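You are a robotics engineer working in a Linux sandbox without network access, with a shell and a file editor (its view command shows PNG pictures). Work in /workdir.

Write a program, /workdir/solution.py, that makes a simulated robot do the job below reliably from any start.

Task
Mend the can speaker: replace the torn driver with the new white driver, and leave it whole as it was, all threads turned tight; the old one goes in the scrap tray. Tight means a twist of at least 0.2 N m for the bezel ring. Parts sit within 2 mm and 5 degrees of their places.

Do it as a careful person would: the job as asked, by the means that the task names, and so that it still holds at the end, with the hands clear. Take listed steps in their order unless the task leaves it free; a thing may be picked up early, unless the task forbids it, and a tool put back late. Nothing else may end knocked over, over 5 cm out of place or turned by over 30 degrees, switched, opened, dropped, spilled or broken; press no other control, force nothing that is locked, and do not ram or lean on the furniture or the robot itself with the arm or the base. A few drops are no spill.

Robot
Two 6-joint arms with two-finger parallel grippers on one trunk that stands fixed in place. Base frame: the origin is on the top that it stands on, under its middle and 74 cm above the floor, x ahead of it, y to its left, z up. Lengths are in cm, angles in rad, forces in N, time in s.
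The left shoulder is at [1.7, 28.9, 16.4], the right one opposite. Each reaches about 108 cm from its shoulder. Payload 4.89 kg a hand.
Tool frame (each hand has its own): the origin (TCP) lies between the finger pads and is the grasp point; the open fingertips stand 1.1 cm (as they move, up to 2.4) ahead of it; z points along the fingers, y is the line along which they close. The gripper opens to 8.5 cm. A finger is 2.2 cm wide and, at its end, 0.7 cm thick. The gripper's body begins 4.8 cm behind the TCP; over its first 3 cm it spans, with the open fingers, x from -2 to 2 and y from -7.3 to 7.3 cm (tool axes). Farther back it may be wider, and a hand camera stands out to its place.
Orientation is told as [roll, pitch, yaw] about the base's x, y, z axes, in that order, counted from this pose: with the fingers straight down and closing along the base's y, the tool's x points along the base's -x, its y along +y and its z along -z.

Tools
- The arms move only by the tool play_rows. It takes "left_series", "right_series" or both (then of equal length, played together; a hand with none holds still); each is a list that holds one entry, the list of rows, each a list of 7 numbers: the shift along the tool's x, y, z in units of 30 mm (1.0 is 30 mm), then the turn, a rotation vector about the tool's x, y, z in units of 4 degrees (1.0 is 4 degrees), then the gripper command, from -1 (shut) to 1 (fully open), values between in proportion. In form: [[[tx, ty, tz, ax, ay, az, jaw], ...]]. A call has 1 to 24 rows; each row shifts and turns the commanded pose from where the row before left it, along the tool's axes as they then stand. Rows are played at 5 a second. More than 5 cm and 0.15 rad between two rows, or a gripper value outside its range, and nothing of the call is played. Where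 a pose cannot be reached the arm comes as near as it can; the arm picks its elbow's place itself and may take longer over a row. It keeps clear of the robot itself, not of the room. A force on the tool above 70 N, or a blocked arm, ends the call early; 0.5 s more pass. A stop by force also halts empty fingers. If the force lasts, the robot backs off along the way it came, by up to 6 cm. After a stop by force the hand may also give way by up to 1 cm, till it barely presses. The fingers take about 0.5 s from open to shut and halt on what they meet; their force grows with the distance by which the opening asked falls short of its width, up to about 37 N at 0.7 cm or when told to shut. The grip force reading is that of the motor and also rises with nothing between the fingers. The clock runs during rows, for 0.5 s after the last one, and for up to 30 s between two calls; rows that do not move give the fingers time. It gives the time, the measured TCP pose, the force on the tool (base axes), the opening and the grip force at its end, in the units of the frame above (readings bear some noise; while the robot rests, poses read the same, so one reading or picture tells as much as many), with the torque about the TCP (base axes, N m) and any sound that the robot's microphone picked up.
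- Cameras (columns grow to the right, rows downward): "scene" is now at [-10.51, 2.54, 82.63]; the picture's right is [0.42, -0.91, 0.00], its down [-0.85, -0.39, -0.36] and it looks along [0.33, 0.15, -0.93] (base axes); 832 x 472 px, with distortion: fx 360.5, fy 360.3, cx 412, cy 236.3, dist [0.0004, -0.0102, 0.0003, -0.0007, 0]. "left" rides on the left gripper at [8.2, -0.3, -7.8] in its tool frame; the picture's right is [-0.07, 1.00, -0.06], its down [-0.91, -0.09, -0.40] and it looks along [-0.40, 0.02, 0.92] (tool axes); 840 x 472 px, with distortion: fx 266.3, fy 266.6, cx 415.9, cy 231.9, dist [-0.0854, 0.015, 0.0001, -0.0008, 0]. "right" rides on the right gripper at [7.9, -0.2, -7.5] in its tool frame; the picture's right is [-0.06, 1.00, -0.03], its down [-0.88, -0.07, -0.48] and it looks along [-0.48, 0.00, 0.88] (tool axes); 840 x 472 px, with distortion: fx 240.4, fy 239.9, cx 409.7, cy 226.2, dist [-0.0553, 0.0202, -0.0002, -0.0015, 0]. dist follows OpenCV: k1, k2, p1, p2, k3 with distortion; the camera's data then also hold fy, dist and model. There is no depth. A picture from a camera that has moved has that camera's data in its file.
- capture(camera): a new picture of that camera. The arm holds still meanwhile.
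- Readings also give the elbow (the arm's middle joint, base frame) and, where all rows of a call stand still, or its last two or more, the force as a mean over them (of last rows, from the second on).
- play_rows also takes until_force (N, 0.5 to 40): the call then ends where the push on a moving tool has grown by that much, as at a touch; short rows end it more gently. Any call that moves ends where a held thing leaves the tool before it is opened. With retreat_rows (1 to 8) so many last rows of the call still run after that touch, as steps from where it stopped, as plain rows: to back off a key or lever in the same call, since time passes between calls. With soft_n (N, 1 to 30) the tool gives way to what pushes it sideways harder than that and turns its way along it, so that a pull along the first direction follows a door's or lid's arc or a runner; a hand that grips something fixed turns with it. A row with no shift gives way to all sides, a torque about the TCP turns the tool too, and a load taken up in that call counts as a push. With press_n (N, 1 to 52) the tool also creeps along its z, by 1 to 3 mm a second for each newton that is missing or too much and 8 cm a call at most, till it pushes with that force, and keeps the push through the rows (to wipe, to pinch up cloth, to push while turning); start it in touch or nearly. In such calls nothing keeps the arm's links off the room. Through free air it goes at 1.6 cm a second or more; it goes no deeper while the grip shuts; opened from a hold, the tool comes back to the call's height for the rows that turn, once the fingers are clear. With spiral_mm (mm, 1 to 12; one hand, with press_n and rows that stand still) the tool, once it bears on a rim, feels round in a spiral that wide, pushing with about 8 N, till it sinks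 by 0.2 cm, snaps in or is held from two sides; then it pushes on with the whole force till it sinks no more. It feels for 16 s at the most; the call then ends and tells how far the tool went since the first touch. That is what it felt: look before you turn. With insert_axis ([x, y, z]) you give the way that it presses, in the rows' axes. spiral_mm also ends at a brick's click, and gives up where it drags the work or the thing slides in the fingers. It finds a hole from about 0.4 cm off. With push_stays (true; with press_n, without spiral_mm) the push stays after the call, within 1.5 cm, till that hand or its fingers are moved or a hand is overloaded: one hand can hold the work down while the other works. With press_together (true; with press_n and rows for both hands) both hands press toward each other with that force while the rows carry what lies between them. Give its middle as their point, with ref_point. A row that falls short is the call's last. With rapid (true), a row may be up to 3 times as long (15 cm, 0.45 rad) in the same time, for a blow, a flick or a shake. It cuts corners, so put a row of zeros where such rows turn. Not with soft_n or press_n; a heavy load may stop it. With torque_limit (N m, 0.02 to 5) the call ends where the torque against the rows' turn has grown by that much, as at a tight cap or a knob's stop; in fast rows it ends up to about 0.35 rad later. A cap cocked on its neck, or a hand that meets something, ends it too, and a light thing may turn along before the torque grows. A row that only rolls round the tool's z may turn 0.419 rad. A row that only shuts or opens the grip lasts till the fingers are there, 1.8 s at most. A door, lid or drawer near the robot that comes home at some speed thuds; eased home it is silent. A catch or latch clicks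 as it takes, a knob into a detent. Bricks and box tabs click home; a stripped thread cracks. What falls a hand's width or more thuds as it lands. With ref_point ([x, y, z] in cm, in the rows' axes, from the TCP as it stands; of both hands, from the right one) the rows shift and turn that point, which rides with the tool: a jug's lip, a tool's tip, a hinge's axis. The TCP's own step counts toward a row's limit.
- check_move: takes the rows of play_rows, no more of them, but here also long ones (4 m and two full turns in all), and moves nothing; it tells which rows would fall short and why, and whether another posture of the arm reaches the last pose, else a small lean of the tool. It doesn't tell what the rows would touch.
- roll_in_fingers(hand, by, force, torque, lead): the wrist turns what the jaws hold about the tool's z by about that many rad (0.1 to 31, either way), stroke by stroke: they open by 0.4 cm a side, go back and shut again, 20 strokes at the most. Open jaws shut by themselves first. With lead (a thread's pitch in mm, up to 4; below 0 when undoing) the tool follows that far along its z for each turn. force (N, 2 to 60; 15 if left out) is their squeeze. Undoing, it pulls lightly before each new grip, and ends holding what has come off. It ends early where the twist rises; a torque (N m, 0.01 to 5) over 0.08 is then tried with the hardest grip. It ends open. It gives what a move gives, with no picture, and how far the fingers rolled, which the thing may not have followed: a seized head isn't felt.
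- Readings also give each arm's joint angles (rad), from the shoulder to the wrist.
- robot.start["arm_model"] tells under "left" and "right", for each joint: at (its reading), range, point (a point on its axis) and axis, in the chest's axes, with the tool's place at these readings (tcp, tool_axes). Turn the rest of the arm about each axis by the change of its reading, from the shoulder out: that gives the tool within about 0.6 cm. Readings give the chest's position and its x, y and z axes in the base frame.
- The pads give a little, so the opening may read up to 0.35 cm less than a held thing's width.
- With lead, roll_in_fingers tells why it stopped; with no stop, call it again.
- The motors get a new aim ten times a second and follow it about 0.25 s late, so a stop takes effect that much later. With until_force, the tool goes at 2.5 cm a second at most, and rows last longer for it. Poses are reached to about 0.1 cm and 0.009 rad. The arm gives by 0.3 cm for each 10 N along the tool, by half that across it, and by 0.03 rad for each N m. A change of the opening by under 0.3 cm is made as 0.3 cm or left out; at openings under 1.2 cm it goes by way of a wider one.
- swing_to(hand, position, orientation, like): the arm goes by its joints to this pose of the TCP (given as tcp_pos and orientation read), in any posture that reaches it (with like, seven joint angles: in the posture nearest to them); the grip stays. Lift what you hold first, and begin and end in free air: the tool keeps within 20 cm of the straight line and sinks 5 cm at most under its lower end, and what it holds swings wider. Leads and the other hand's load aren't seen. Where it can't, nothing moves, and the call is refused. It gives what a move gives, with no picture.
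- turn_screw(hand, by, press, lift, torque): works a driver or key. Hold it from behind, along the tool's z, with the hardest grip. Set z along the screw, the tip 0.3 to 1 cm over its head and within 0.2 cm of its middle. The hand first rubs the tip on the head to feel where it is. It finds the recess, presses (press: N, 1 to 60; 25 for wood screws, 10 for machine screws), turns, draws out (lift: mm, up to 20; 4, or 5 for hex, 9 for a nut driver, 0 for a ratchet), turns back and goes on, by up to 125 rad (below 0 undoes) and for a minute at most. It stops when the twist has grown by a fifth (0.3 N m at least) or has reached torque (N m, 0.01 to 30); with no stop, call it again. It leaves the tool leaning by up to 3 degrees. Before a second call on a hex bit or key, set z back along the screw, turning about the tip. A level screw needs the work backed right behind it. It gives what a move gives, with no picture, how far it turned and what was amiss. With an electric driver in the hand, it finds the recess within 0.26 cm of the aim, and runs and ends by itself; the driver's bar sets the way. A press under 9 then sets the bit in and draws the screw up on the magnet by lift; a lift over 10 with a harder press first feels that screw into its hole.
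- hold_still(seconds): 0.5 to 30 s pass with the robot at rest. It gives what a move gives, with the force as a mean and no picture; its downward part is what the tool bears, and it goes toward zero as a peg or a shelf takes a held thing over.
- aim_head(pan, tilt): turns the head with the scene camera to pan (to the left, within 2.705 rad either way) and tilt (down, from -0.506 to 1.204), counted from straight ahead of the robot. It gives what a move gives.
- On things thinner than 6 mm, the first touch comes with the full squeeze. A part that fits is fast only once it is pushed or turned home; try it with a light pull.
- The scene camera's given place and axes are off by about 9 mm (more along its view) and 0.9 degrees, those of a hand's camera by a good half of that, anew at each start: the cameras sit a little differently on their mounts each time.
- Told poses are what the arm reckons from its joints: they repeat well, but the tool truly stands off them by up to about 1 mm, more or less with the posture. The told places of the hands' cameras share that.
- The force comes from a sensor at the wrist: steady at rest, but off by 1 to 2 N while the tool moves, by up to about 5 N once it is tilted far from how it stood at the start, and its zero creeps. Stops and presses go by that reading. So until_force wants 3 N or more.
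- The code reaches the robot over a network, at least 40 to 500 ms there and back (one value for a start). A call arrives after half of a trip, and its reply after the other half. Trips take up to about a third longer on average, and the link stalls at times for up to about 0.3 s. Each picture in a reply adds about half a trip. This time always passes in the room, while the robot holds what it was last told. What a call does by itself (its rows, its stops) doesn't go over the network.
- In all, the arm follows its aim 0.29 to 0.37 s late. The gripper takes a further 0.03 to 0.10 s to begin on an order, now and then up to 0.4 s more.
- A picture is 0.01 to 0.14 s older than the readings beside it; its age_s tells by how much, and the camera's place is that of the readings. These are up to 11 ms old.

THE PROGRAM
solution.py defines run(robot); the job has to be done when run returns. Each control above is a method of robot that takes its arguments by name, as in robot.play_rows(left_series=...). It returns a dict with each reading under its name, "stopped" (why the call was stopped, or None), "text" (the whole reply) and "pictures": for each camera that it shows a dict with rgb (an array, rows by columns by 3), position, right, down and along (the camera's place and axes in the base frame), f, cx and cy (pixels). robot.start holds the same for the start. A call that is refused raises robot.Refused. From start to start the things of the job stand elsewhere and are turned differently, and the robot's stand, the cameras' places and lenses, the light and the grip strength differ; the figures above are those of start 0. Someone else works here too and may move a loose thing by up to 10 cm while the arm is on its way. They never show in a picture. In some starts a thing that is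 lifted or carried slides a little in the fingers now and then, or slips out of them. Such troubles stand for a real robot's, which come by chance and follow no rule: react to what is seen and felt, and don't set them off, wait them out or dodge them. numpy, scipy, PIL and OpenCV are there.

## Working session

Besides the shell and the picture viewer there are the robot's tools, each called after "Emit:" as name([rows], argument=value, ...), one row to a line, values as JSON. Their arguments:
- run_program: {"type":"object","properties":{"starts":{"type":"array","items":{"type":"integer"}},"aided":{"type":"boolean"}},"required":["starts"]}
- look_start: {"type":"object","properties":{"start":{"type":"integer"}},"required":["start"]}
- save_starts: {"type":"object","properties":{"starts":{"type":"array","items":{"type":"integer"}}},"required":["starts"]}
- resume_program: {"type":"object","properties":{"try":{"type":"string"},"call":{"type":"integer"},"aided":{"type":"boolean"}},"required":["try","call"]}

Start 0 reads:
t: 0.0
left_tcp_pos: [54.87, 11.76, 29.36]
left_orientation: [0.0, 0.0, 0.0]
left_force: [-0.4, 0.2, -0.2]
left_moment: [-0.03, -0.05, 0.01]
left_gripper_width: 8.51
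left_grip_force: 0.0
left_joint angles: [0.319, 0.164, 0.0, 1.527, 1.693, 1.571, 0.319]
left_elbow: [12.39, 39.2, 58.3]
right_tcp_pos: [63.45, -45.01, 26.89]
right_orientation: [0.0, 0.0, 0.002]
right_force: [-0.1, -0.1, 0.1]
right_moment: [0.02, 0.0, 0.0]
right_gripper_width: 8.51
right_grip_force: 0.1
right_joint angles: [-0.288, 0.175, 0.0, 1.581, 1.756, 1.571, -0.29]
right_elbow: [13.31, -43.39, 58.31]
chest position: [-0.0, 0.01, 16.39]
chest axes: [[1.0, 0.0003, 0.0], [-0.0003, 1.0, 0.0], [0.0, 0.0, 1.0]]
head pan, tilt: [0.435, 1.201]
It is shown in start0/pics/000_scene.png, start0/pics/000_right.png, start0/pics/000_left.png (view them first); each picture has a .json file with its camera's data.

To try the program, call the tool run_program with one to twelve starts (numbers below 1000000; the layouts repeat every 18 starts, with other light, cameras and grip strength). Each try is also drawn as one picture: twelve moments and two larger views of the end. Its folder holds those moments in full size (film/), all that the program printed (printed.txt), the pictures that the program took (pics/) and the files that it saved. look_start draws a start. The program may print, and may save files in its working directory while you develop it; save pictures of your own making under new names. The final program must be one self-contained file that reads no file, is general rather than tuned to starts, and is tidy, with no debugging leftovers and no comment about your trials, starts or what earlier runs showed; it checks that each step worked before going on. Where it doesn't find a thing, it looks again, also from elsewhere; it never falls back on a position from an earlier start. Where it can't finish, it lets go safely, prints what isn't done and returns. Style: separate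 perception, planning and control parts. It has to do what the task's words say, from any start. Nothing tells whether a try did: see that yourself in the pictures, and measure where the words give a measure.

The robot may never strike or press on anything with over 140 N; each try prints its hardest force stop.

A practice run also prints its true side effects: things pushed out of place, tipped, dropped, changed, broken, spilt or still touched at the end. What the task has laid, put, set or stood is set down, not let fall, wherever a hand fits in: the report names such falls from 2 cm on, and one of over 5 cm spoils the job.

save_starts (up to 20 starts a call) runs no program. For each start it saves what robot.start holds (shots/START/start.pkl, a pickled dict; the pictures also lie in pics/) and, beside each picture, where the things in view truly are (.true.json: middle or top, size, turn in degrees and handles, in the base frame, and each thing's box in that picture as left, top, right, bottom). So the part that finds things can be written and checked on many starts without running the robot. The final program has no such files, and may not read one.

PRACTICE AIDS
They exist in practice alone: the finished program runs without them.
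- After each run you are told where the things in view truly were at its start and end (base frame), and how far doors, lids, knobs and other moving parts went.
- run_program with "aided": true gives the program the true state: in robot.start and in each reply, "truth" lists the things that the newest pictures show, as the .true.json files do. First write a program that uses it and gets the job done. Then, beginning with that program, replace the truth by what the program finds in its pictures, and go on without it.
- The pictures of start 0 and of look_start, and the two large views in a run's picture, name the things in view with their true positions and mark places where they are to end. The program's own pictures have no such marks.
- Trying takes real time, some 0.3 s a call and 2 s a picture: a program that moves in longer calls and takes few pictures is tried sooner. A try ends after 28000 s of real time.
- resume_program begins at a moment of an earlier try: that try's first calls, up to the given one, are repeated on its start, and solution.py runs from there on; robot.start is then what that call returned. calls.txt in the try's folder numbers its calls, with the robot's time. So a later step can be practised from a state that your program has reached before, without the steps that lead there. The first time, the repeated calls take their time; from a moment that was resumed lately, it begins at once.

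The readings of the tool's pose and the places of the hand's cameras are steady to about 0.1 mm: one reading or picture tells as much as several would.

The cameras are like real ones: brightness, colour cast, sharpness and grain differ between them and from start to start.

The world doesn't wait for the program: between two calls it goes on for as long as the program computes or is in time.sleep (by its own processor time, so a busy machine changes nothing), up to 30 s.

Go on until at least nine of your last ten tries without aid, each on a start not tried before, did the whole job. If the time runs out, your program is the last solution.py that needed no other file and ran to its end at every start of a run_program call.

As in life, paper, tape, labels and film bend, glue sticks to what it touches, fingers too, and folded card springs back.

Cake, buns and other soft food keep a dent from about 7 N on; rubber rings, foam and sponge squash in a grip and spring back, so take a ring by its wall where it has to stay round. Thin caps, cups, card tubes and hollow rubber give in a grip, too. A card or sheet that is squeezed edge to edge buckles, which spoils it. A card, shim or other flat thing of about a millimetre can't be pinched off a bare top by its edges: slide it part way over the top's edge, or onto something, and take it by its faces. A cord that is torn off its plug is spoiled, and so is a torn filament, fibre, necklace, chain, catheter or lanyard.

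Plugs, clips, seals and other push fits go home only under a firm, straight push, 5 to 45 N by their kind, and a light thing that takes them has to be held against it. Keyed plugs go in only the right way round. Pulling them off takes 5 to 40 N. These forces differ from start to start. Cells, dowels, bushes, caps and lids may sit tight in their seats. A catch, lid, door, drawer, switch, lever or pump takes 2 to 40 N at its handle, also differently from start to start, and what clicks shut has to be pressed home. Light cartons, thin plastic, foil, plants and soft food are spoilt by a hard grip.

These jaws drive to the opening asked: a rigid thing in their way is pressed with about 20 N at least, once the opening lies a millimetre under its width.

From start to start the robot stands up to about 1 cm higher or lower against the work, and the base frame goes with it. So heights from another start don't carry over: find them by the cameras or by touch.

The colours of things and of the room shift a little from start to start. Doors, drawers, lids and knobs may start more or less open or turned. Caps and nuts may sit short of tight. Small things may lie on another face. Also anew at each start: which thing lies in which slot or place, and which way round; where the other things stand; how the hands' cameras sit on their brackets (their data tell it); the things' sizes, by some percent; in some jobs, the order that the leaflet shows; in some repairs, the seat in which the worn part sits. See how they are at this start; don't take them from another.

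```bash
cd /workdir; ls -laR . | head -50; cat start0/pics/*.json; nproc; free -g; python3 -V
```

```text
.:
total 16
drwxr-xr-x  4 agent agent 4096 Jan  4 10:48 .
drwxr-xr-x 22 root  root  4096 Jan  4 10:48 ..
drwxr-xr-x  2 agent agent 4096 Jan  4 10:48 pics
drwxr-xr-x  3 agent agent 4096 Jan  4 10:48 start0

./pics:
total 8
drwxr-xr-x 2 agent agent 4096 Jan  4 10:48 .
drwxr-xr-x 4 agent agent 4096 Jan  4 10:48 ..

./start0:
total 12
drwxr-xr-x 3 agent agent 4096 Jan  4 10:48 .
drwxr-xr-x 4 agent agent 4096 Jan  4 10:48 ..
drwxr-xr-x 2 agent agent 4096 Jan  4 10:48 pics

./start0/pics:
total 1452
drwxr-xr-x 2 agent agent   4096 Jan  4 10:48 .
drwxr-xr-x 3 agent agent   4096 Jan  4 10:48 ..
-rw-r--r-- 1 agent agent    273 Jan  1  1970 000_left.json
-rw-r--r-- 1 agent agent 457681 Jan  1  1970 000_left.png
-rw-r--r-- 1 agent agent    276 Jan  1  1970 000_right.json
-rw-r--r-- 1 agent agent 421317 Jan  1  1970 000_right.png
-rw-r--r-- 1 agent agent    273 Jan  1  1970 000_scene.json
-rw-r--r-- 1 agent agent 582408 Jan  1  1970 000_scene.png
{"position": [46.78, 11.47, 37.19], "right": [0.0724, 0.9957, 0.0577], "down": [0.9125, -0.0896, 0.3991], "along": [0.4025, 0.0238, -0.9151], "f": 266.3, "cx": 415.9, "cy": 231.9, "fy": 266.6, "dist": [-0.0854, 0.015, 0.0001, -0.0008, 0], "model": "radial", "age_s": 0.031}{"position": [55.47, -45.39, 34.3], "right": [0.0613, 0.9976, 0.0329], "down": [0.8764, -0.0695, 0.4766], "along": [0.4777, -0.0004, -0.8786], "f": 240.4, "cx": 409.7, "cy": 226.2, "fy": 239.9, "dist": [-0.0553, 0.0202, -0.0002, -0.0015, 0], "model": "radial", "age_s": 0.021}{"position": [-10.51, 2.54, 82.63], "right": [0.4208, -0.9072, 0.0], "down": [-0.8455, -0.3922, -0.3624], "along": [0.3287, 0.1525, -0.932], "f": 360.5, "cx": 412.0, "cy": 236.3, "fy": 360.3, "dist":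 [0.0004, -0.0102, 0.0003, -0.0007, 0], "model": "radial", "age_s": 0.022}2
               total        used        free      shared  buff/cache   available
Mem:               3           0           3           0           0           3
Swap:              0           0           0
Python 3.13.15
```

View /workdir/start0/pics/000_scene.png

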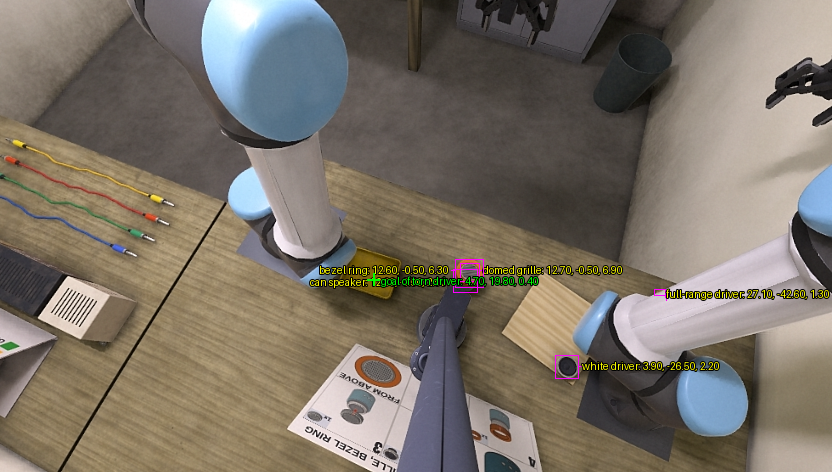

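View /workdir/start0/pics/000_right.png

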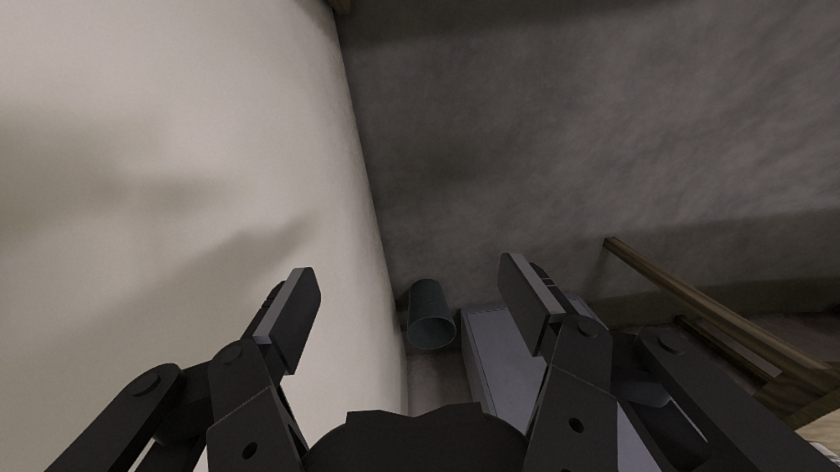

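View /workdir/start0/pics/000_left.png

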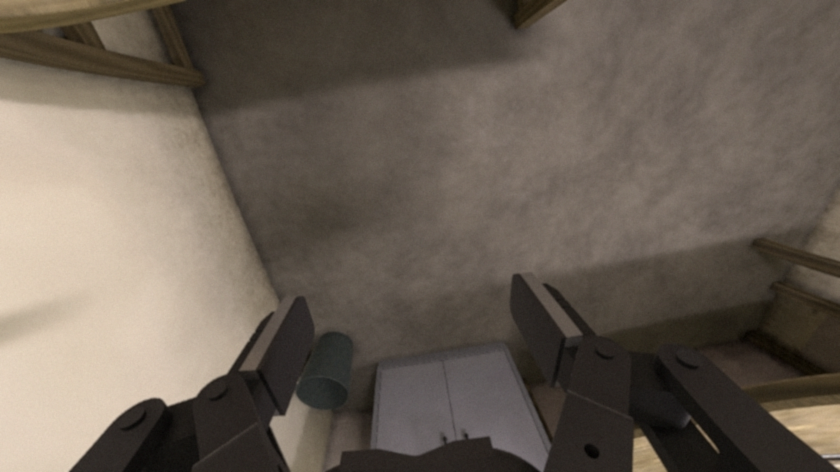

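Emit:
save_starts(starts=[0,1,2,3,4,5,6,7,8,9,10,11,12,13,14,15,16,17])

```text
shots/0: start.pkl, pics/000_scene.true.json, pics/000_right.true.json, pics/000_left.true.json
shots/1: start.pkl, pics/000_scene.true.json, pics/000_right.true.json, pics/000_left.true.json
shots/2: start.pkl, pics/000_scene.true.json, pics/000_right.true.json, pics/000_left.true.json
shots/3: start.pkl, pics/000_scene.true.json, pics/000_right.true.json, pics/000_left.true.json
shots/4: start.pkl, pics/000_scene.true.json, pics/000_right.true.json, pics/000_left.true.json
shots/5: start.pkl, pics/000_scene.true.json, pics/000_right.true.json, pics/000_left.true.json
shots/6: start.pkl, pics/000_scene.true.json, pics/000_right.true.json, pics/000_left.true.json
shots/7: start.pkl, pics/000_scene.true.json, pics/000_right.true.json, pics/000_left.true.json
shots/8: start.pkl, pics/000_scene.true.json, pics/000_right.true.json, pics/000_left.true.json
shots/9: start.pkl, pics/000_scene.true.json, pics/000_right.true.json, pics/000_left.true.json
shots/10: start.pkl, pics/000_scene.true.json, pics/000_right.true.json, pics/000_left.true.json
shots/11: start.pkl, pics/000_scene.true.json, pics/000_right.true.json, pics/000_left.true.json
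shots/12: start.pkl, pics/000_scene.true.json, pics/000_right.true.json, pics/000_left.true.json
shots/13: start.pkl, pics/000_scene.true.json, pics/000_right.true.json, pics/000_left.true.json
shots/14: start.pkl, pics/000_scene.true.json, pics/000_right.true.json, pics/000_left.true.json
shots/15: start.pkl, pics/000_scene.true.json, pics/000_right.true.json, pics/000_left.true.json
shots/16: start.pkl, pics/000_scene.true.json, pics/000_right.true.json, pics/000_left.true.json
shots/17: start.pkl, pics/000_scene.true.json, pics/000_right.true.json, pics/000_left.true.json
```

Emit:
look_start(start=1)

```text
t: 0.0
left_tcp_pos: [55.51, 7.8, 30.48]
left_orientation: [0.0, 0.0, -0.002]
left_force: [-0.4, 0.1, 0.3]
left_moment: [-0.02, -0.04, 0.0]
left_gripper_width: 8.5
left_grip_force: 0.1
left_joint angles: [0.379, 0.227, 0.0, 1.424, 1.651, 1.571, 0.377]
left_elbow: [14.62, 37.82, 57.79]
right_tcp_pos: [60.59, -38.01, 29.08]
right_orientation: [0.0, -0.002, -0.002]
right_force: [0.1, 0.3, 0.1]
right_moment: [-0.04, 0.01, 0.0]
right_gripper_width: 8.5
right_grip_force: 0.1
right_joint angles: [-0.175, 0.099, 0.0, 1.611, 1.71, 1.571, -0.173]
right_elbow: [10.18, -42.01, 58.7]
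chest position: [-0.01, -0.0, 16.41]
chest axes: [[1.0, -0.0005, 0.0], [0.0005, 1.0, 0.0], [0.0, 0.0, 1.0]]
head pan, tilt: [0.216, 1.203]
pictures: runs/002_start1/pics/000_scene.png, runs/002_start1/pics/000_right.png, runs/002_start1/pics/000_left.png
```

```bash
cd /workdir; cat shots/0/pics/000_scene.true.json; echo; python3 -c "
import pickle,pprint
d=pickle.load(open('shots/0/start.pkl','rb'))
for k,v in d.items():
    if k=='pictures':
        for c,p in v.items(): print(c,{a:(b if a!='rgb' else b.shape) for a,b in p.items()})
    else: print(k,':',v)
"
for i in $(seq 0 17); do echo == $i; python3 -c "
import json
d=json.load(open('shots/$i/pics/000_scene.true.json'))
for t in (d if isinstance(d,list) else d.get('things',d)): print(t)
"; done
```

```text
{"time_s": 0.0, "things": [{"name": "can speaker", "centre": [12.6, -0.5, 2.9], "size": [5.6, 5.6, 5.8], "yaw": 111.0, "tilt": 0, "foot_top_z": [0.0, 5.8], "box": [453, 269, 477, 292]}, {"name": "white driver", "centre": [3.9, -26.5, 2.2], "size": [4.4, 4.4, 2.6], "yaw": 177.0, "tilt": 0, "foot_top_z": [0.9, 3.5], "box": [555, 355, 578, 378]}, {"name": "domed grille", "centre": [12.7, -0.5, 6.9], "size": [4.9, 4.9, 1.4], "yaw": 111.0, "tilt": 0, "foot_top_z": [6.3, 7.6], "box": [460, 263, 479, 281]}, {"name": "bezel ring", "centre": [12.6, -0.5, 6.3], "size": [5.6, 5.6, 2.5], "yaw": 111.0, "tilt": 0, "foot_top_z": [5.1, 7.6], "box": [455, 259, 483, 287]}, {"name": "scrap", "top": [4.7, 19.8, 0.4], "size": [11.6, 8.8], "yaw": 97.0}, {"name": "full-range driver", "centre": [27.1, -42.6, 1.3], "size": [4.4, 4.4, 2.6], "yaw": 61.0, "tilt": 0, "foot_top_z": [0.0, 2.6], "box": [654, 289, 665, 295]}]}
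stopped : None
text : t: 0.0
left_tcp_pos: [54.87, 11.76, 29.36]
left_orientation: [0.0, 0.0, 0.0]
left_force: [-0.4, 0.2, -0.2]
left_moment: [-0.03, -0.05, 0.01]
left_gripper_width: 8.51
left_grip_force: 0.0
left_joint angles: [0.319, 0.164, 0.0, 1.527, 1.693, 1.571, 0.319]
left_elbow: [12.39, 39.2, 58.3]
right_tcp_pos: [63.45, -45.01, 26.89]
right_orientation: [0.0, 0.0, 0.002]
right_force: [-0.1, -0.1, 0.1]
right_moment: [0.02, 0.0, 0.0]
right_gripper_width: 8.51
right_grip_force: 0.1
right_joint angles: [-0.288, 0.175, 0.0, 1.581, 1.756, 1.571, -0.29]
right_elbow: [13.31, -43.39, 58.31]
chest position: [-0.0, 0.01, 16.39]
chest axes: [[1.0, 0.0003, 0.0], [-0.0003, 1.0, 0.0], [0.0, 0.0, 1.0]]
head pan, tilt: [0.435, 1.201]
t : 0.0
left_tcp_pos : [54.87, 11.76, 29.36]
left_orientation : [0.0, 0.0, 0.0]
left_force : [-0.4, 0.2, -0.2]
left_moment : [-0.03, -0.05, 0.01]
left_gripper_width : 8.51
left_grip_force : 0.0
left_joint angles : [0.319, 0.164, 0.0, 1.527, 1.693, 1.571, 0.319]
left_elbow : [12.39, 39.2, 58.3]
right_tcp_pos : [63.45, -45.01, 26.89]
right_orientation : [0.0, 0.0, 0.002]
right_force : [-0.1, -0.1, 0.1]
right_moment : [0.02, 0.0, 0.0]
right_gripper_width : 8.51
right_grip_force : 0.1
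right_joint angles : [-0.288, 0.175, 0.0, 1.581, 1.756, 1.571, -0.29]
right_elbow : [13.31, -43.39, 58.31]
chest position : [-0.0, 0.01, 16.39]
chest axes : [[1.0, 0.0003, 0.0], [-0.0003, 1.0, 0.0], [0.0, 0.0, 1.0]]
head pan, tilt : [0.435, 1.201]
scene {'position': array([-10.51,   2.54,  82.63]), 'right': array([ 0.4208, -0.9072,  0.    ]), 'down': array([-0.8455, -0.3922, -0.3624]), 'along': array([ 0.3287,  0.1525, -0.932 ]), 'f': 360.5, 'cx': 412.0, 'cy': 236.3, 'fy': 360.3, 'dist': array([ 0.0004, -0.0102,  0.0003, -0.0007,  0.    ]), 'model': 'radial', 'age_s': 0.022, 'rgb': (472, 832, 3)}
right {'position': array([ 55.47, -45.39,  34.3 ]), 'right': array([0.0613, 0.9976, 0.0329]), 'down': array([ 0.8764, -0.0695,  0.4766]), 'along': array([ 4.777e-01, -4.000e-04, -8.786e-01]), 'f': 240.4, 'cx': 409.7, 'cy': 226.2, 'fy': 239.9, 'dist': array([-0.0553,  0.0202, -0.0002, -0.0015,  0.    ]), 'model': 'radial', 'age_s': 0.021, 'rgb': (472, 840, 3)}
left {'position': array([46.78, 11.47, 37.19]), 'right': array([0.0724, 0.9957, 0.0577]), 'down': array([ 0.9125, -0.0896,  0.3991]), 'along': array([ 0.4025,  0.0238, -0.9151]), 'f': 266.3, 'cx': 415.9, 'cy': 231.9, 'fy': 266.6, 'dist': array([-0.0854,  0.015 ,  0.0001, -0.0008,  0.    ]), 'model': 'radial', 'age_s': 0.031, 'rgb': (472, 840, 3)}
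arm_model : {'left': {'at': [0.31887, 0.16476, 0.00017, 1.52786, 1.69262, 1.5708, 0.31852], 'range': [[-2.96706, 2.96706], [-1.65806, 1.95477], [0.0, 0.0], [0.03491, 2.86234], [-1.15192, 4.76475], [-2.96706, 2.96706], [-3.05433, 3.05433]], 'point': [[6.0, 42.0, 0.0], [1.67, 28.9, 0.0], [1.67, 28.9, 0.0], [12.4, 39.15, 41.93], [49.35, 26.95, 37.17], [45.37, 14.89, 37.17], [54.86, 11.76, 27.17]], 'axis': [[0.0, 0.0, -1.0], [0.3135, 0.9496, 0.0], [0.0, 0.0, 0.0], [0.3135, 0.9496, 0.0], [-0.3135, -0.9496, 0.0], [0.9496, -0.3135, 0.0001], [-0.0001, 0.0, 1.0]], 'slides': [False, False, False, False, False, False, False], 'tcp': [54.86, 11.76, 12.96], 'tool_axes': [[-1.0, 0.0003, -0.0001], [0.0003, 1.0, 0.0], [0.0001, 0.0, -1.0]]}, 'right': {'at': [-0.28833, 0.17418, 0.0, 1.58074, 1.75545, 1.57045, -0.28903], 'range': [[-2.96706, 2.96706], [-1.65806, 1.95477], [0.0, 0.0], [0.03491, 2.86234], [-1.15192, 4.76475], [-2.96706, 2.96706], [-3.05433, 3.05433]], 'point': [[6.0, -42.0, 0.0], [9.92, -28.77, 0.0], [9.92, -28.77, 0.0], [13.26, -43.42, 41.86], [50.21, -54.38, 34.69], [53.82, -42.2, 34.69], [63.41, -45.05, 24.7]], 'axis': [[0.0, 0.0, 1.0], [0.2843, 0.9587, 0.0], [0.0, 0.0, 0.0], [0.2843, 0.9587, 0.0], [-0.2843, -0.9587, 0.0], [-0.9587, 0.2843, -0.0008], [0.0008, 0.0001, -1.0]], 'slides': [False, False, False, False, False, False, False], 'tcp': [63.42, -45.04, 10.49], 'tool_axes': [[-1.0, -0.0007, -0.0008], [-0.0007, 1.0, 0.0001], [0.0008, 0.0001, -1.0]]}}
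== 0
{'name': 'can speaker', 'centre': [12.6, -0.5, 2.9], 'size': [5.6, 5.6, 5.8], 'yaw': 111.0, 'tilt': 0, 'foot_top_z': [0.0, 5.8], 'box': [453, 269, 477, 292]}
{'name': 'white driver', 'centre': [3.9, -26.5, 2.2], 'size': [4.4, 4.4, 2.6], 'yaw': 177.0, 'tilt': 0, 'foot_top_z': [0.9, 3.5], 'box': [555, 355, 578, 378]}
{'name': 'domed grille', 'centre': [12.7, -0.5, 6.9], 'size': [4.9, 4.9, 1.4], 'yaw': 111.0, 'tilt': 0, 'foot_top_z': [6.3, 7.6], 'box': [460, 263, 479, 281]}
{'name': 'bezel ring', 'centre': [12.6, -0.5, 6.3], 'size': [5.6, 5.6, 2.5], 'yaw': 111.0, 'tilt': 0, 'foot_top_z': [5.1, 7.6], 'box': [455, 259, 483, 287]}
{'name': 'scrap', 'top': [4.7, 19.8, 0.4], 'size': [11.6, 8.8], 'yaw': 97.0}
{'name': 'full-range driver', 'centre': [27.1, -42.6, 1.3], 'size': [4.4, 4.4, 2.6], 'yaw': 61.0, 'tilt': 0, 'foot_top_z': [0.0, 2.6], 'box': [654, 289, 665, 295]}
== 1
{'name': 'can speaker', 'centre': [12.3, -4.3, 2.4], 'size': [5.4, 5.4, 5.6], 'yaw': 67.0, 'tilt': 0, 'foot_top_z': [-0.4, 5.1], 'box': [449, 278, 468, 294]}
{'name': 'white driver', 'centre': [-0.3, -12.3, 1.7], 'size': [4.3, 4.3, 2.5], 'yaw': -153.0, 'tilt': 0, 'foot_top_z': [0.4, 2.9], 'box': [474, 327, 491, 345]}
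{'name': 'domed grille', 'centre': [12.3, -4.3, 6.3], 'size': [4.7, 4.7, 1.3], 'yaw': 67.0, 'tilt': 0, 'foot_top_z': [5.6, 6.9], 'box': [454, 270, 469, 285]}
{'name': 'bezel ring', 'centre': [12.3, -4.3, 5.7], 'size': [5.4, 5.4, 2.4], 'yaw': 67.0, 'tilt': 0, 'foot_top_z': [4.5, 6.9], 'box': [451, 267, 472, 290]}
{'name': 'scrap', 'top': [12.4, 20.3, 0.0], 'size': [12.3, 9.2], 'yaw': 118.0}
== 2
{'name': 'can speaker', 'centre': [17.2, 3.0, 2.4], 'size': [5.4, 5.4, 5.6], 'yaw': -117.0, 'tilt': 0, 'foot_top_z': [-0.4, 5.2], 'box': [419, 236, 444, 251]}
{'name': 'white driver', 'centre': [18.1, 15.2, 0.9], 'size': [4.3, 4.3, 2.5], 'yaw': -115.0, 'tilt': 0, 'foot_top_z': [-0.4, 2.2], 'box': [366, 215, 387, 234]}
{'name': 'domed grille', 'centre': [17.2, 3.0, 6.3], 'size': [4.7, 4.7, 1.3], 'yaw': -117.0, 'tilt': 0, 'foot_top_z': [5.7, 7.0], 'box': [423, 220, 442, 238]}
{'name': 'bezel ring', 'centre': [17.2, 3.0, 5.7], 'size': [5.4, 5.4, 2.4], 'yaw': -117.0, 'tilt': 0, 'foot_top_z': [4.6, 6.9], 'box': [419, 215, 446, 245]}
{'name': 'scrap', 'top': [12.9, -10.4, 0.0], 'size': [12.0, 9.0], 'yaw': -67.0}
{'name': 'leaflet', 'centre': [44.2, 11.0, 11.9], 'size': [38.8, 17.8, 24.5], 'yaw': -88.0, 'tilt': 0, 'foot_top_z': [-0.4, 24.1], 'box': [317, 21, 523, 170]}
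{'name': 'spares board', 'centre': [23.3, 36.8, 0.1], 'size': [16.7, 16.7, 0.9], 'yaw': -126.0, 'tilt': 0, 'foot_top_z': [-0.4, 0.6], 'box': [253, 145, 340, 218]}
== 3
{'name': 'can speaker', 'centre': [20.5, 15.4, 2.9], 'size': [5.8, 5.8, 6.0], 'yaw': -71.0, 'tilt': 0, 'foot_top_z': [-0.1, 5.9], 'box': [338, 234, 361, 252]}
{'name': 'white driver', 'centre': [24.1, 4.0, 1.2], 'size': [4.6, 4.6, 2.7], 'yaw': -98.0, 'tilt': 0, 'foot_top_z': [-0.1, 2.6], 'box': [382, 222, 399, 237]}
{'name': 'domed grille', 'centre': [20.5, 15.4, 7.1], 'size': [5.1, 5.1, 1.4], 'yaw': -71.0, 'tilt': 0, 'foot_top_z': [6.4, 7.8], 'box': [338, 226, 354, 240]}
{'name': 'bezel ring', 'centre': [20.5, 15.4, 6.5], 'size': [5.9, 5.9, 2.6], 'yaw': 83.0, 'tilt': 0, 'foot_top_z': [5.3, 7.8], 'box': [335, 222, 358, 247]}
{'name': 'scrap', 'top': [15.7, -9.9, 0.2], 'size': [12.0, 8.8], 'yaw': -78.0}
{'name': 'leaflet', 'centre': [46.2, 6.1, 12.7], 'size': [40.5, 18.6, 25.6], 'yaw': -95.0, 'tilt': 0, 'foot_top_z': [-0.1, 25.5], 'box': [305, 83, 468, 199]}
{'name': 'scrap tray', 'centre': [15.7, -9.9, 0.8], 'size': [12.5, 9.4, 1.9], 'yaw': -78.0, 'tilt': 0, 'foot_top_z': [-0.1, 1.7], 'box': [415, 240, 466, 280]}
{'name': 'spares board', 'centre': [22.4, 29.9, 0.4], 'size': [16.7, 16.7, 1.0], 'yaw': -81.0, 'tilt': 0, 'foot_top_z': [-0.1, 0.8], 'box': [271, 205, 331, 263]}
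== 4
{'name': 'can speaker', 'centre': [10.4, 9.7, 2.4], 'size': [5.6, 5.6, 5.8], 'yaw': 50.0, 'tilt': 0, 'foot_top_z': [-0.5, 5.3], 'box': [428, 276, 452, 290]}
{'name': 'white driver', 'centre': [13.6, -22.5, 1.7], 'size': [4.4, 4.4, 2.6], 'yaw': -104.0, 'tilt': 0, 'foot_top_z': [0.4, 3.0], 'box': [562, 312, 583, 332]}
{'name': 'domed grille', 'centre': [10.4, 9.7, 6.4], 'size': [4.8, 4.8, 1.3], 'yaw': 50.0, 'tilt': 0, 'foot_top_z': [5.7, 7.1], 'box': [432, 263, 449, 279]}
{'name': 'bezel ring', 'centre': [10.4, 9.7, 5.8], 'size': [5.6, 5.6, 2.4], 'yaw': 98.0, 'tilt': 0, 'foot_top_z': [4.6, 7.1], 'box': [428, 259, 453, 285]}
{'name': 'scrap', 'top': [3.9, 21.9, -0.1], 'size': [11.6, 9.1], 'yaw': 42.0}
== 5
{'name': 'can speaker', 'centre': [13.1, 2.5, 3.2], 'size': [6.2, 6.2, 6.4], 'yaw': 61.0, 'tilt': 0, 'foot_top_z': [-0.1, 6.4], 'box': [430, 241, 454, 260]}
{'name': 'white driver', 'centre': [16.7, -10.3, 1.4], 'size': [4.9, 4.9, 2.9], 'yaw': 156.0, 'tilt': 0, 'foot_top_z': [-0.1, 2.8], 'box': [484, 239, 504, 258]}
{'name': 'domed grille', 'centre': [13.1, 2.5, 7.7], 'size': [5.4, 5.4, 1.5], 'yaw': 61.0, 'tilt': 0, 'foot_top_z': [6.9, 8.4], 'box': [435, 231, 454, 249]}
{'name': 'bezel ring', 'centre': [13.1, 2.5, 7.0], 'size': [6.3, 6.3, 2.7], 'yaw': 61.0, 'tilt': 0, 'foot_top_z': [5.6, 8.3], 'box': [431, 227, 457, 254]}
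{'name': 'scrap', 'top': [7.2, 22.5, 0.3], 'size': [11.7, 9.2], 'yaw': 118.0}
== 6
{'name': 'can speaker', 'centre': [10.3, 5.4, 2.3], 'size': [5.6, 5.6, 5.8], 'yaw': 35.0, 'tilt': 0, 'foot_top_z': [-0.6, 5.2], 'box': [405, 342, 434, 358]}
{'name': 'white driver', 'centre': [3.5, -18.9, 1.5], 'size': [4.4, 4.4, 2.6], 'yaw': -48.0, 'tilt': 0, 'foot_top_z': [0.2, 2.8], 'box': [524, 387, 548, 411]}
{'name': 'domed grille', 'centre': [10.3, 5.4, 6.3], 'size': [4.9, 4.9, 1.3], 'yaw': 35.0, 'tilt': 0, 'foot_top_z': [5.7, 7.0], 'box': [409, 325, 429, 346]}
{'name': 'bezel ring', 'centre': [10.3, 5.4, 5.7], 'size': [5.6, 5.6, 2.5], 'yaw': 35.0, 'tilt': 0, 'foot_top_z': [4.5, 7.0], 'box': [404, 321, 434, 352]}
{'name': 'scrap', 'top': [14.5, 19.3, -0.2], 'size': [11.5, 9.1], 'yaw': 79.0}
== 7
{'name': 'can speaker', 'centre': [21.1, 5.4, 2.3], 'size': [6.0, 6.0, 6.2], 'yaw': -62.0, 'tilt': 0, 'foot_top_z': [-0.8, 5.5], 'box': [451, 232, 473, 251]}
{'name': 'white driver', 'centre': [13.2, 22.9, 1.5], 'size': [4.8, 4.8, 2.8], 'yaw': -119.0, 'tilt': 0, 'foot_top_z': [0.1, 2.9], 'box': [387, 227, 403, 243]}
{'name': 'domed grille', 'centre': [21.1, 5.4, 6.7], 'size': [5.2, 5.2, 1.4], 'yaw': -62.0, 'tilt': 0, 'foot_top_z': [6.0, 7.4], 'box': [457, 224, 473, 239]}
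{'name': 'bezel ring', 'centre': [21.1, 5.4, 6.0], 'size': [6.0, 6.0, 2.6], 'yaw': -62.0, 'tilt': 0, 'foot_top_z': [4.7, 7.4], 'box': [453, 221, 476, 245]}
{'name': 'scrap', 'top': [14.5, -9.6, -0.4], 'size': [11.9, 8.7], 'yaw': -129.0}
{'name': 'leaflet', 'centre': [42.4, 14.1, 12.2], 'size': [41.0, 18.8, 25.9], 'yaw': -105.0, 'tilt': 0, 'foot_top_z': [-0.8, 25.1], 'box': [397, 57, 566, 233]}
== 8
{'name': 'can speaker', 'centre': [9.5, 8.7, 2.4], 'size': [5.5, 5.5, 5.7], 'yaw': -100.0, 'tilt': 0, 'foot_top_z': [-0.4, 5.2], 'box': [405, 267, 426, 279]}
{'name': 'white driver', 'centre': [14.4, -2.5, 0.9], 'size': [4.3, 4.3, 2.5], 'yaw': 32.0, 'tilt': 0, 'foot_top_z': [-0.4, 2.1], 'box': [452, 251, 469, 268]}
{'name': 'domed grille', 'centre': [9.5, 8.7, 6.4], 'size': [4.8, 4.8, 1.3], 'yaw': -100.0, 'tilt': 0, 'foot_top_z': [5.7, 7.0], 'box': [407, 255, 424, 270]}
{'name': 'bezel ring', 'centre': [9.5, 8.7, 5.8], 'size': [5.5, 5.5, 2.4], 'yaw': -34.0, 'tilt': 0, 'foot_top_z': [4.6, 7.0], 'box': [405, 251, 426, 275]}
{'name': 'scrap', 'top': [12.2, -17.4, 0.0], 'size': [12.2, 8.8], 'yaw': -78.0}
{'name': 'leaflet', 'centre': [40.1, 5.6, 12.5], 'size': [41.0, 18.8, 25.9], 'yaw': -98.0, 'tilt': 0, 'foot_top_z': [-0.4, 25.5], 'box': [374, 70, 554, 225]}
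== 9
{'name': 'can speaker', 'centre': [9.7, -7.3, 2.1], 'size': [5.4, 5.4, 5.5], 'yaw': -137.0, 'tilt': 0, 'foot_top_z': [-0.7, 4.9], 'box': [413, 355, 435, 368]}
{'name': 'white driver', 'centre': [15.0, -2.8, 0.6], 'size': [4.3, 4.3, 2.5], 'yaw': -172.0, 'tilt': 0, 'foot_top_z': [-0.7, 1.8], 'box': [390, 329, 408, 347]}
{'name': 'domed grille', 'centre': [9.7, -7.3, 6.0], 'size': [4.7, 4.7, 1.3], 'yaw': -137.0, 'tilt': 0, 'foot_top_z': [5.3, 6.6], 'box': [415, 340, 432, 359]}
{'name': 'bezel ring', 'centre': [9.7, -7.3, 5.4], 'size': [5.4, 5.4, 2.4], 'yaw': -137.0, 'tilt': 0, 'foot_top_z': [4.2, 6.6], 'box': [411, 336, 435, 364]}
{'name': 'scrap', 'top': [10.3, -21.7, -0.3], 'size': [11.7, 9.1], 'yaw': -81.0}
{'name': 'leaflet', 'centre': [37.1, 4.8, 12.6], 'size': [41.9, 19.2, 26.5], 'yaw': -95.0, 'tilt': 0, 'foot_top_z': [-0.7, 25.8], 'box': [228, 181, 434, 321]}
== 10
{'name': 'can speaker', 'centre': [19.1, 3.4, 2.4], 'size': [5.5, 5.5, 5.7], 'yaw': 121.0, 'tilt': 0, 'foot_top_z': [-0.5, 5.2], 'box': [362, 209, 386, 227]}
{'name': 'white driver', 'centre': [17.8, -11.3, 0.8], 'size': [4.4, 4.4, 2.6], 'yaw': 12.0, 'tilt': 0, 'foot_top_z': [-0.5, 2.1], 'box': [425, 207, 443, 225]}
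{'name': 'domed grille', 'centre': [19.1, 3.4, 6.4], 'size': [4.8, 4.8, 1.3], 'yaw': 121.0, 'tilt': 0, 'foot_top_z': [5.7, 7.0], 'box': [365, 198, 382, 214]}
{'name': 'bezel ring', 'centre': [19.1, 3.4, 5.8], 'size': [5.6, 5.6, 2.4], 'yaw': 121.0, 'tilt': 0, 'foot_top_z': [4.6, 7.0], 'box': [361, 195, 386, 221]}
{'name': 'scrap', 'top': [9.0, 17.3, -0.1], 'size': [12.2, 9.1], 'yaw': 116.0}
== 11
{'name': 'can speaker', 'centre': [17.0, -12.8, 2.9], 'size': [6.2, 6.2, 6.5], 'yaw': -110.0, 'tilt': 0, 'foot_top_z': [-0.3, 6.2], 'box': [311, 281, 337, 302]}
{'name': 'white driver', 'centre': [13.1, -0.7, 1.1], 'size': [5.0, 5.0, 2.9], 'yaw': 0.0, 'tilt': 0, 'foot_top_z': [-0.3, 2.6], 'box': [288, 325, 310, 347]}
{'name': 'domed grille', 'centre': [17.0, -12.8, 7.4], 'size': [5.4, 5.4, 1.5], 'yaw': -110.0, 'tilt': 0, 'foot_top_z': [6.7, 8.2], 'box': [309, 272, 328, 290]}
{'name': 'bezel ring', 'centre': [17.0, -12.8, 6.9], 'size': [6.3, 6.3, 2.7], 'yaw': 44.0, 'tilt': 0, 'foot_top_z': [5.5, 8.2], 'box': [306, 268, 333, 297]}
{'name': 'scrap', 'top': [10.1, -28.1, 0.1], 'size': [11.9, 9.0], 'yaw': -90.0}
{'name': 'leaflet', 'centre': [39.0, -12.1, 12.7], 'size': [41.3, 18.9, 26.1], 'yaw': -99.0, 'tilt': 0, 'foot_top_z': [-0.3, 25.8], 'box': [117, 126, 345, 318]}
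{'name': 'spares board', 'centre': [18.0, 19.8, 0.1], 'size': [16.0, 16.0, 0.8], 'yaw': -81.0, 'tilt': 0, 'foot_top_z': [-0.3, 0.5], 'box': [170, 343, 272, 448]}
== 12
{'name': 'can speaker', 'centre': [13.9, 3.3, 2.1], 'size': [5.5, 5.5, 5.7], 'yaw': -15.0, 'tilt': 0, 'foot_top_z': [-0.7, 5.0], 'box': [326, 281, 345, 299]}
{'name': 'white driver', 'centre': [13.9, 15.5, 1.5], 'size': [4.4, 4.4, 2.6], 'yaw': 144.0, 'tilt': 0, 'foot_top_z': [0.2, 2.7], 'box': [281, 300, 300, 318]}
{'name': 'domed grille', 'centre': [13.9, 3.3, 6.1], 'size': [4.8, 4.8, 1.3], 'yaw': -15.0, 'tilt': 0, 'foot_top_z': [5.5, 6.8], 'box': [322, 276, 337, 291]}
{'name': 'bezel ring', 'centre': [13.9, 3.3, 5.5], 'size': [5.5, 5.5, 2.4], 'yaw': -15.0, 'tilt': 0, 'foot_top_z': [4.3, 6.7], 'box': [319, 272, 342, 296]}
{'name': 'scrap', 'top': [9.4, -17.8, -0.3], 'size': [11.7, 9.4], 'yaw': -97.0}
{'name': 'leaflet', 'centre': [33.5, -1.3, 11.6], 'size': [39.1, 17.9, 24.7], 'yaw': -89.0, 'tilt': 0, 'foot_top_z': [-0.7, 24.0], 'box': [207, 130, 394, 282]}
== 13
{'name': 'can speaker', 'centre': [2.9, 11.5, 3.0], 'size': [6.1, 6.1, 6.3], 'yaw': 112.0, 'tilt': 0, 'foot_top_z': [-0.1, 6.2], 'box': [374, 361, 397, 382]}
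{'name': 'white driver', 'centre': [1.3, -20.4, 2.1], 'size': [4.8, 4.8, 2.8], 'yaw': 155.0, 'tilt': 0, 'foot_top_z': [0.7, 3.5], 'box': [511, 366, 533, 389]}
{'name': 'domed grille', 'centre': [2.9, 11.5, 7.4], 'size': [5.3, 5.3, 1.5], 'yaw': 112.0, 'tilt': 0, 'foot_top_z': [6.7, 8.2], 'box': [369, 352, 390, 374]}
{'name': 'bezel ring', 'centre': [2.9, 11.5, 6.8], 'size': [6.1, 6.1, 2.7], 'yaw': -125.0, 'tilt': 0, 'foot_top_z': [5.5, 8.2], 'box': [365, 348, 395, 379]}
{'name': 'scrap', 'top': [13.5, 28.1, 0.2], 'size': [12.0, 8.9], 'yaw': 93.0}
== 14
{'name': 'can speaker', 'centre': [10.4, 1.4, 3.0], 'size': [6.1, 6.1, 6.3], 'yaw': 98.0, 'tilt': 0, 'foot_top_z': [-0.2, 6.2], 'box': [397, 275, 424, 287]}
{'name': 'white driver', 'centre': [4.7, -25.7, 2.1], 'size': [4.8, 4.8, 2.8], 'yaw': -9.0, 'tilt': 0, 'foot_top_z': [0.7, 3.5], 'box': [522, 296, 546, 319]}
{'name': 'domed grille', 'centre': [10.4, 1.4, 7.4], 'size': [5.3, 5.3, 1.5], 'yaw': 98.0, 'tilt': 0, 'foot_top_z': [6.7, 8.2], 'box': [400, 258, 421, 278]}
{'name': 'bezel ring', 'centre': [10.4, 1.4, 6.8], 'size': [6.2, 6.2, 2.7], 'yaw': 98.0, 'tilt': 0, 'foot_top_z': [5.4, 8.1], 'box': [396, 254, 425, 282]}
{'name': 'scrap', 'top': [6.6, 15.4, 0.2], 'size': [12.1, 9.4], 'yaw': 101.0}
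== 15
{'name': 'can speaker', 'centre': [8.6, -12.6, 2.1], 'size': [5.5, 5.5, 5.7], 'yaw': -146.0, 'tilt': 0, 'foot_top_z': [-0.7, 4.9], 'box': [383, 308, 407, 322]}
{'name': 'white driver', 'centre': [15.1, -0.5, 0.5], 'size': [4.3, 4.3, 2.5], 'yaw': 114.0, 'tilt': 0, 'foot_top_z': [-0.7, 1.8], 'box': [325, 308, 345, 327]}
{'name': 'domed grille', 'centre': [8.6, -12.6, 6.0], 'size': [4.7, 4.7, 1.3], 'yaw': -146.0, 'tilt': 0, 'foot_top_z': [5.4, 6.7], 'box': [384, 294, 402, 312]}
{'name': 'bezel ring', 'centre': [8.6, -12.6, 5.5], 'size': [5.5, 5.5, 2.4], 'yaw': 23.0, 'tilt': 0, 'foot_top_z': [4.3, 6.7], 'box': [381, 290, 406, 318]}
{'name': 'scrap', 'top': [14.3, -27.6, -0.4], 'size': [11.9, 8.9], 'yaw': -51.0}
{'name': 'leaflet', 'centre': [36.4, -3.8, 11.8], 'size': [39.8, 18.2, 25.1], 'yaw': -96.0, 'tilt': 0, 'foot_top_z': [-0.7, 24.4], 'box': [156, 134, 390, 316]}
== 16
{'name': 'can speaker', 'centre': [13.9, -3.5, 2.9], 'size': [6.1, 6.1, 6.3], 'yaw': 48.0, 'tilt': 0, 'foot_top_z': [-0.3, 6.0], 'box': [444, 320, 472, 342]}
{'name': 'white driver', 'centre': [2.3, -15.1, 1.1], 'size': [4.8, 4.8, 2.8], 'yaw': 127.0, 'tilt': 0, 'foot_top_z': [-0.3, 2.5], 'box': [496, 380, 522, 407]}
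{'name': 'domed grille', 'centre': [13.9, -3.5, 7.3], 'size': [5.3, 5.3, 1.5], 'yaw': 48.0, 'tilt': 0, 'foot_top_z': [6.5, 8.0], 'box': [450, 308, 471, 329]}
{'name': 'bezel ring', 'centre': [13.9, -3.5, 6.6], 'size': [6.1, 6.1, 2.7], 'yaw': 48.0, 'tilt': 0, 'foot_top_z': [5.3, 8.0], 'box': [445, 303, 476, 336]}
{'name': 'scrap', 'top': [15.3, 17.8, 0.1], 'size': [12.2, 8.7], 'yaw': 90.0}
== 17
{'name': 'can speaker', 'centre': [24.0, 5.0, 2.3], 'size': [5.9, 5.9, 6.1], 'yaw': -117.0, 'tilt': 0, 'foot_top_z': [-0.7, 5.4], 'box': [389, 229, 418, 248]}
{'name': 'white driver', 'centre': [27.3, 11.0, 0.7], 'size': [4.7, 4.7, 2.7], 'yaw': 72.0, 'tilt': 0, 'foot_top_z': [-0.7, 2.0], 'box': [365, 206, 387, 227]}
{'name': 'domed grille', 'centre': [24.0, 5.0, 6.6], 'size': [5.1, 5.1, 1.4], 'yaw': -117.0, 'tilt': 0, 'foot_top_z': [5.9, 7.3], 'box': [392, 211, 414, 230]}
{'name': 'bezel ring', 'centre': [24.0, 5.0, 6.0], 'size': [5.9, 5.9, 2.6], 'yaw': -44.0, 'tilt': 0, 'foot_top_z': [4.7, 7.3], 'box': [388, 206, 418, 239]}
{'name': 'scrap', 'top': [15.8, -9.4, -0.3], 'size': [11.5, 8.8], 'yaw': -89.0}
{'name': 'leaflet', 'centre': [44.9, 3.9, 11.9], 'size': [39.9, 18.3, 25.2], 'yaw': -106.0, 'tilt': 0, 'foot_top_z': [-0.7, 24.5], 'box': [318, 29, 528, 209]}
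```

View /workdir/runs/002_start1/pics/000_scene.png

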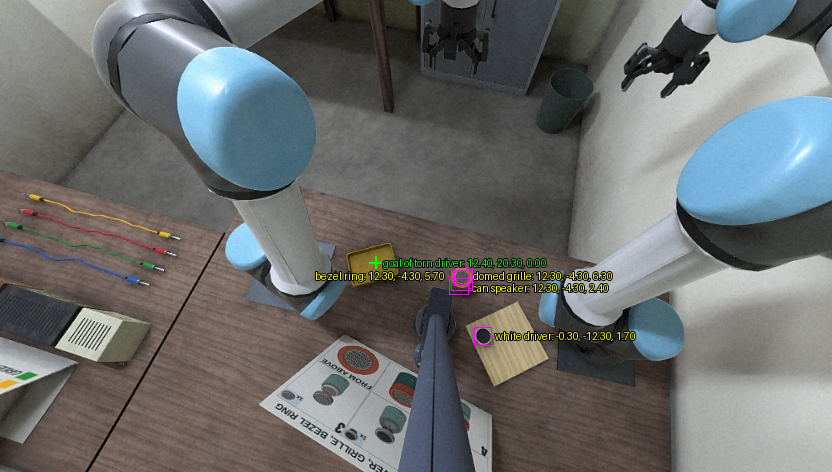

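```bash
cd /workdir; mkdir -p tmp; cat > mos.py <<'E'
import sys,cv2,numpy as np
def mos(files,out,cols=2,scale=1.0,crop=None,label=True):
    ims=[]
    for f in files:
        im=cv2.imread(f) if isinstance(f,str) else f
        if crop: im=im[crop[1]:crop[3],crop[0]:crop[2]]
        im=cv2.resize(im,None,fx=scale,fy=scale,interpolation=cv2.INTER_CUBIC if scale>1 else cv2.INTER_AREA)
        if label and isinstance(f,str): cv2.putText(im,f[-34:],(3,12),0,0.4,(0,255,255),1)
        ims.append(im)
    h=max(i.shape[0] for i in ims);w=max(i.shape[1] for i in ims)
    rows=(len(ims)+cols-1)//cols
    M=np.zeros((rows*h,cols*w,3),np.uint8)
    for k,i in enumerate(ims): M[k//cols*h:k//cols*h+i.shape[0],k%cols*w:k%cols*w+i.shape[1]]=i
    cv2.imwrite(out,M)
if __name__=='__main__':
    mos(sys.argv[4:],sys.argv[1],int(sys.argv[2]),float(sys.argv[3]))
E
python3 mos.py tmp/a.png 2 1 shots/{2,3,4,7,8,9}/pics/000_scene.png; python3 mos.py tmp/b.png 2 1 shots/{11,12,13,15,16,17}/pics/000_scene.png
```

```text
(no output)
```

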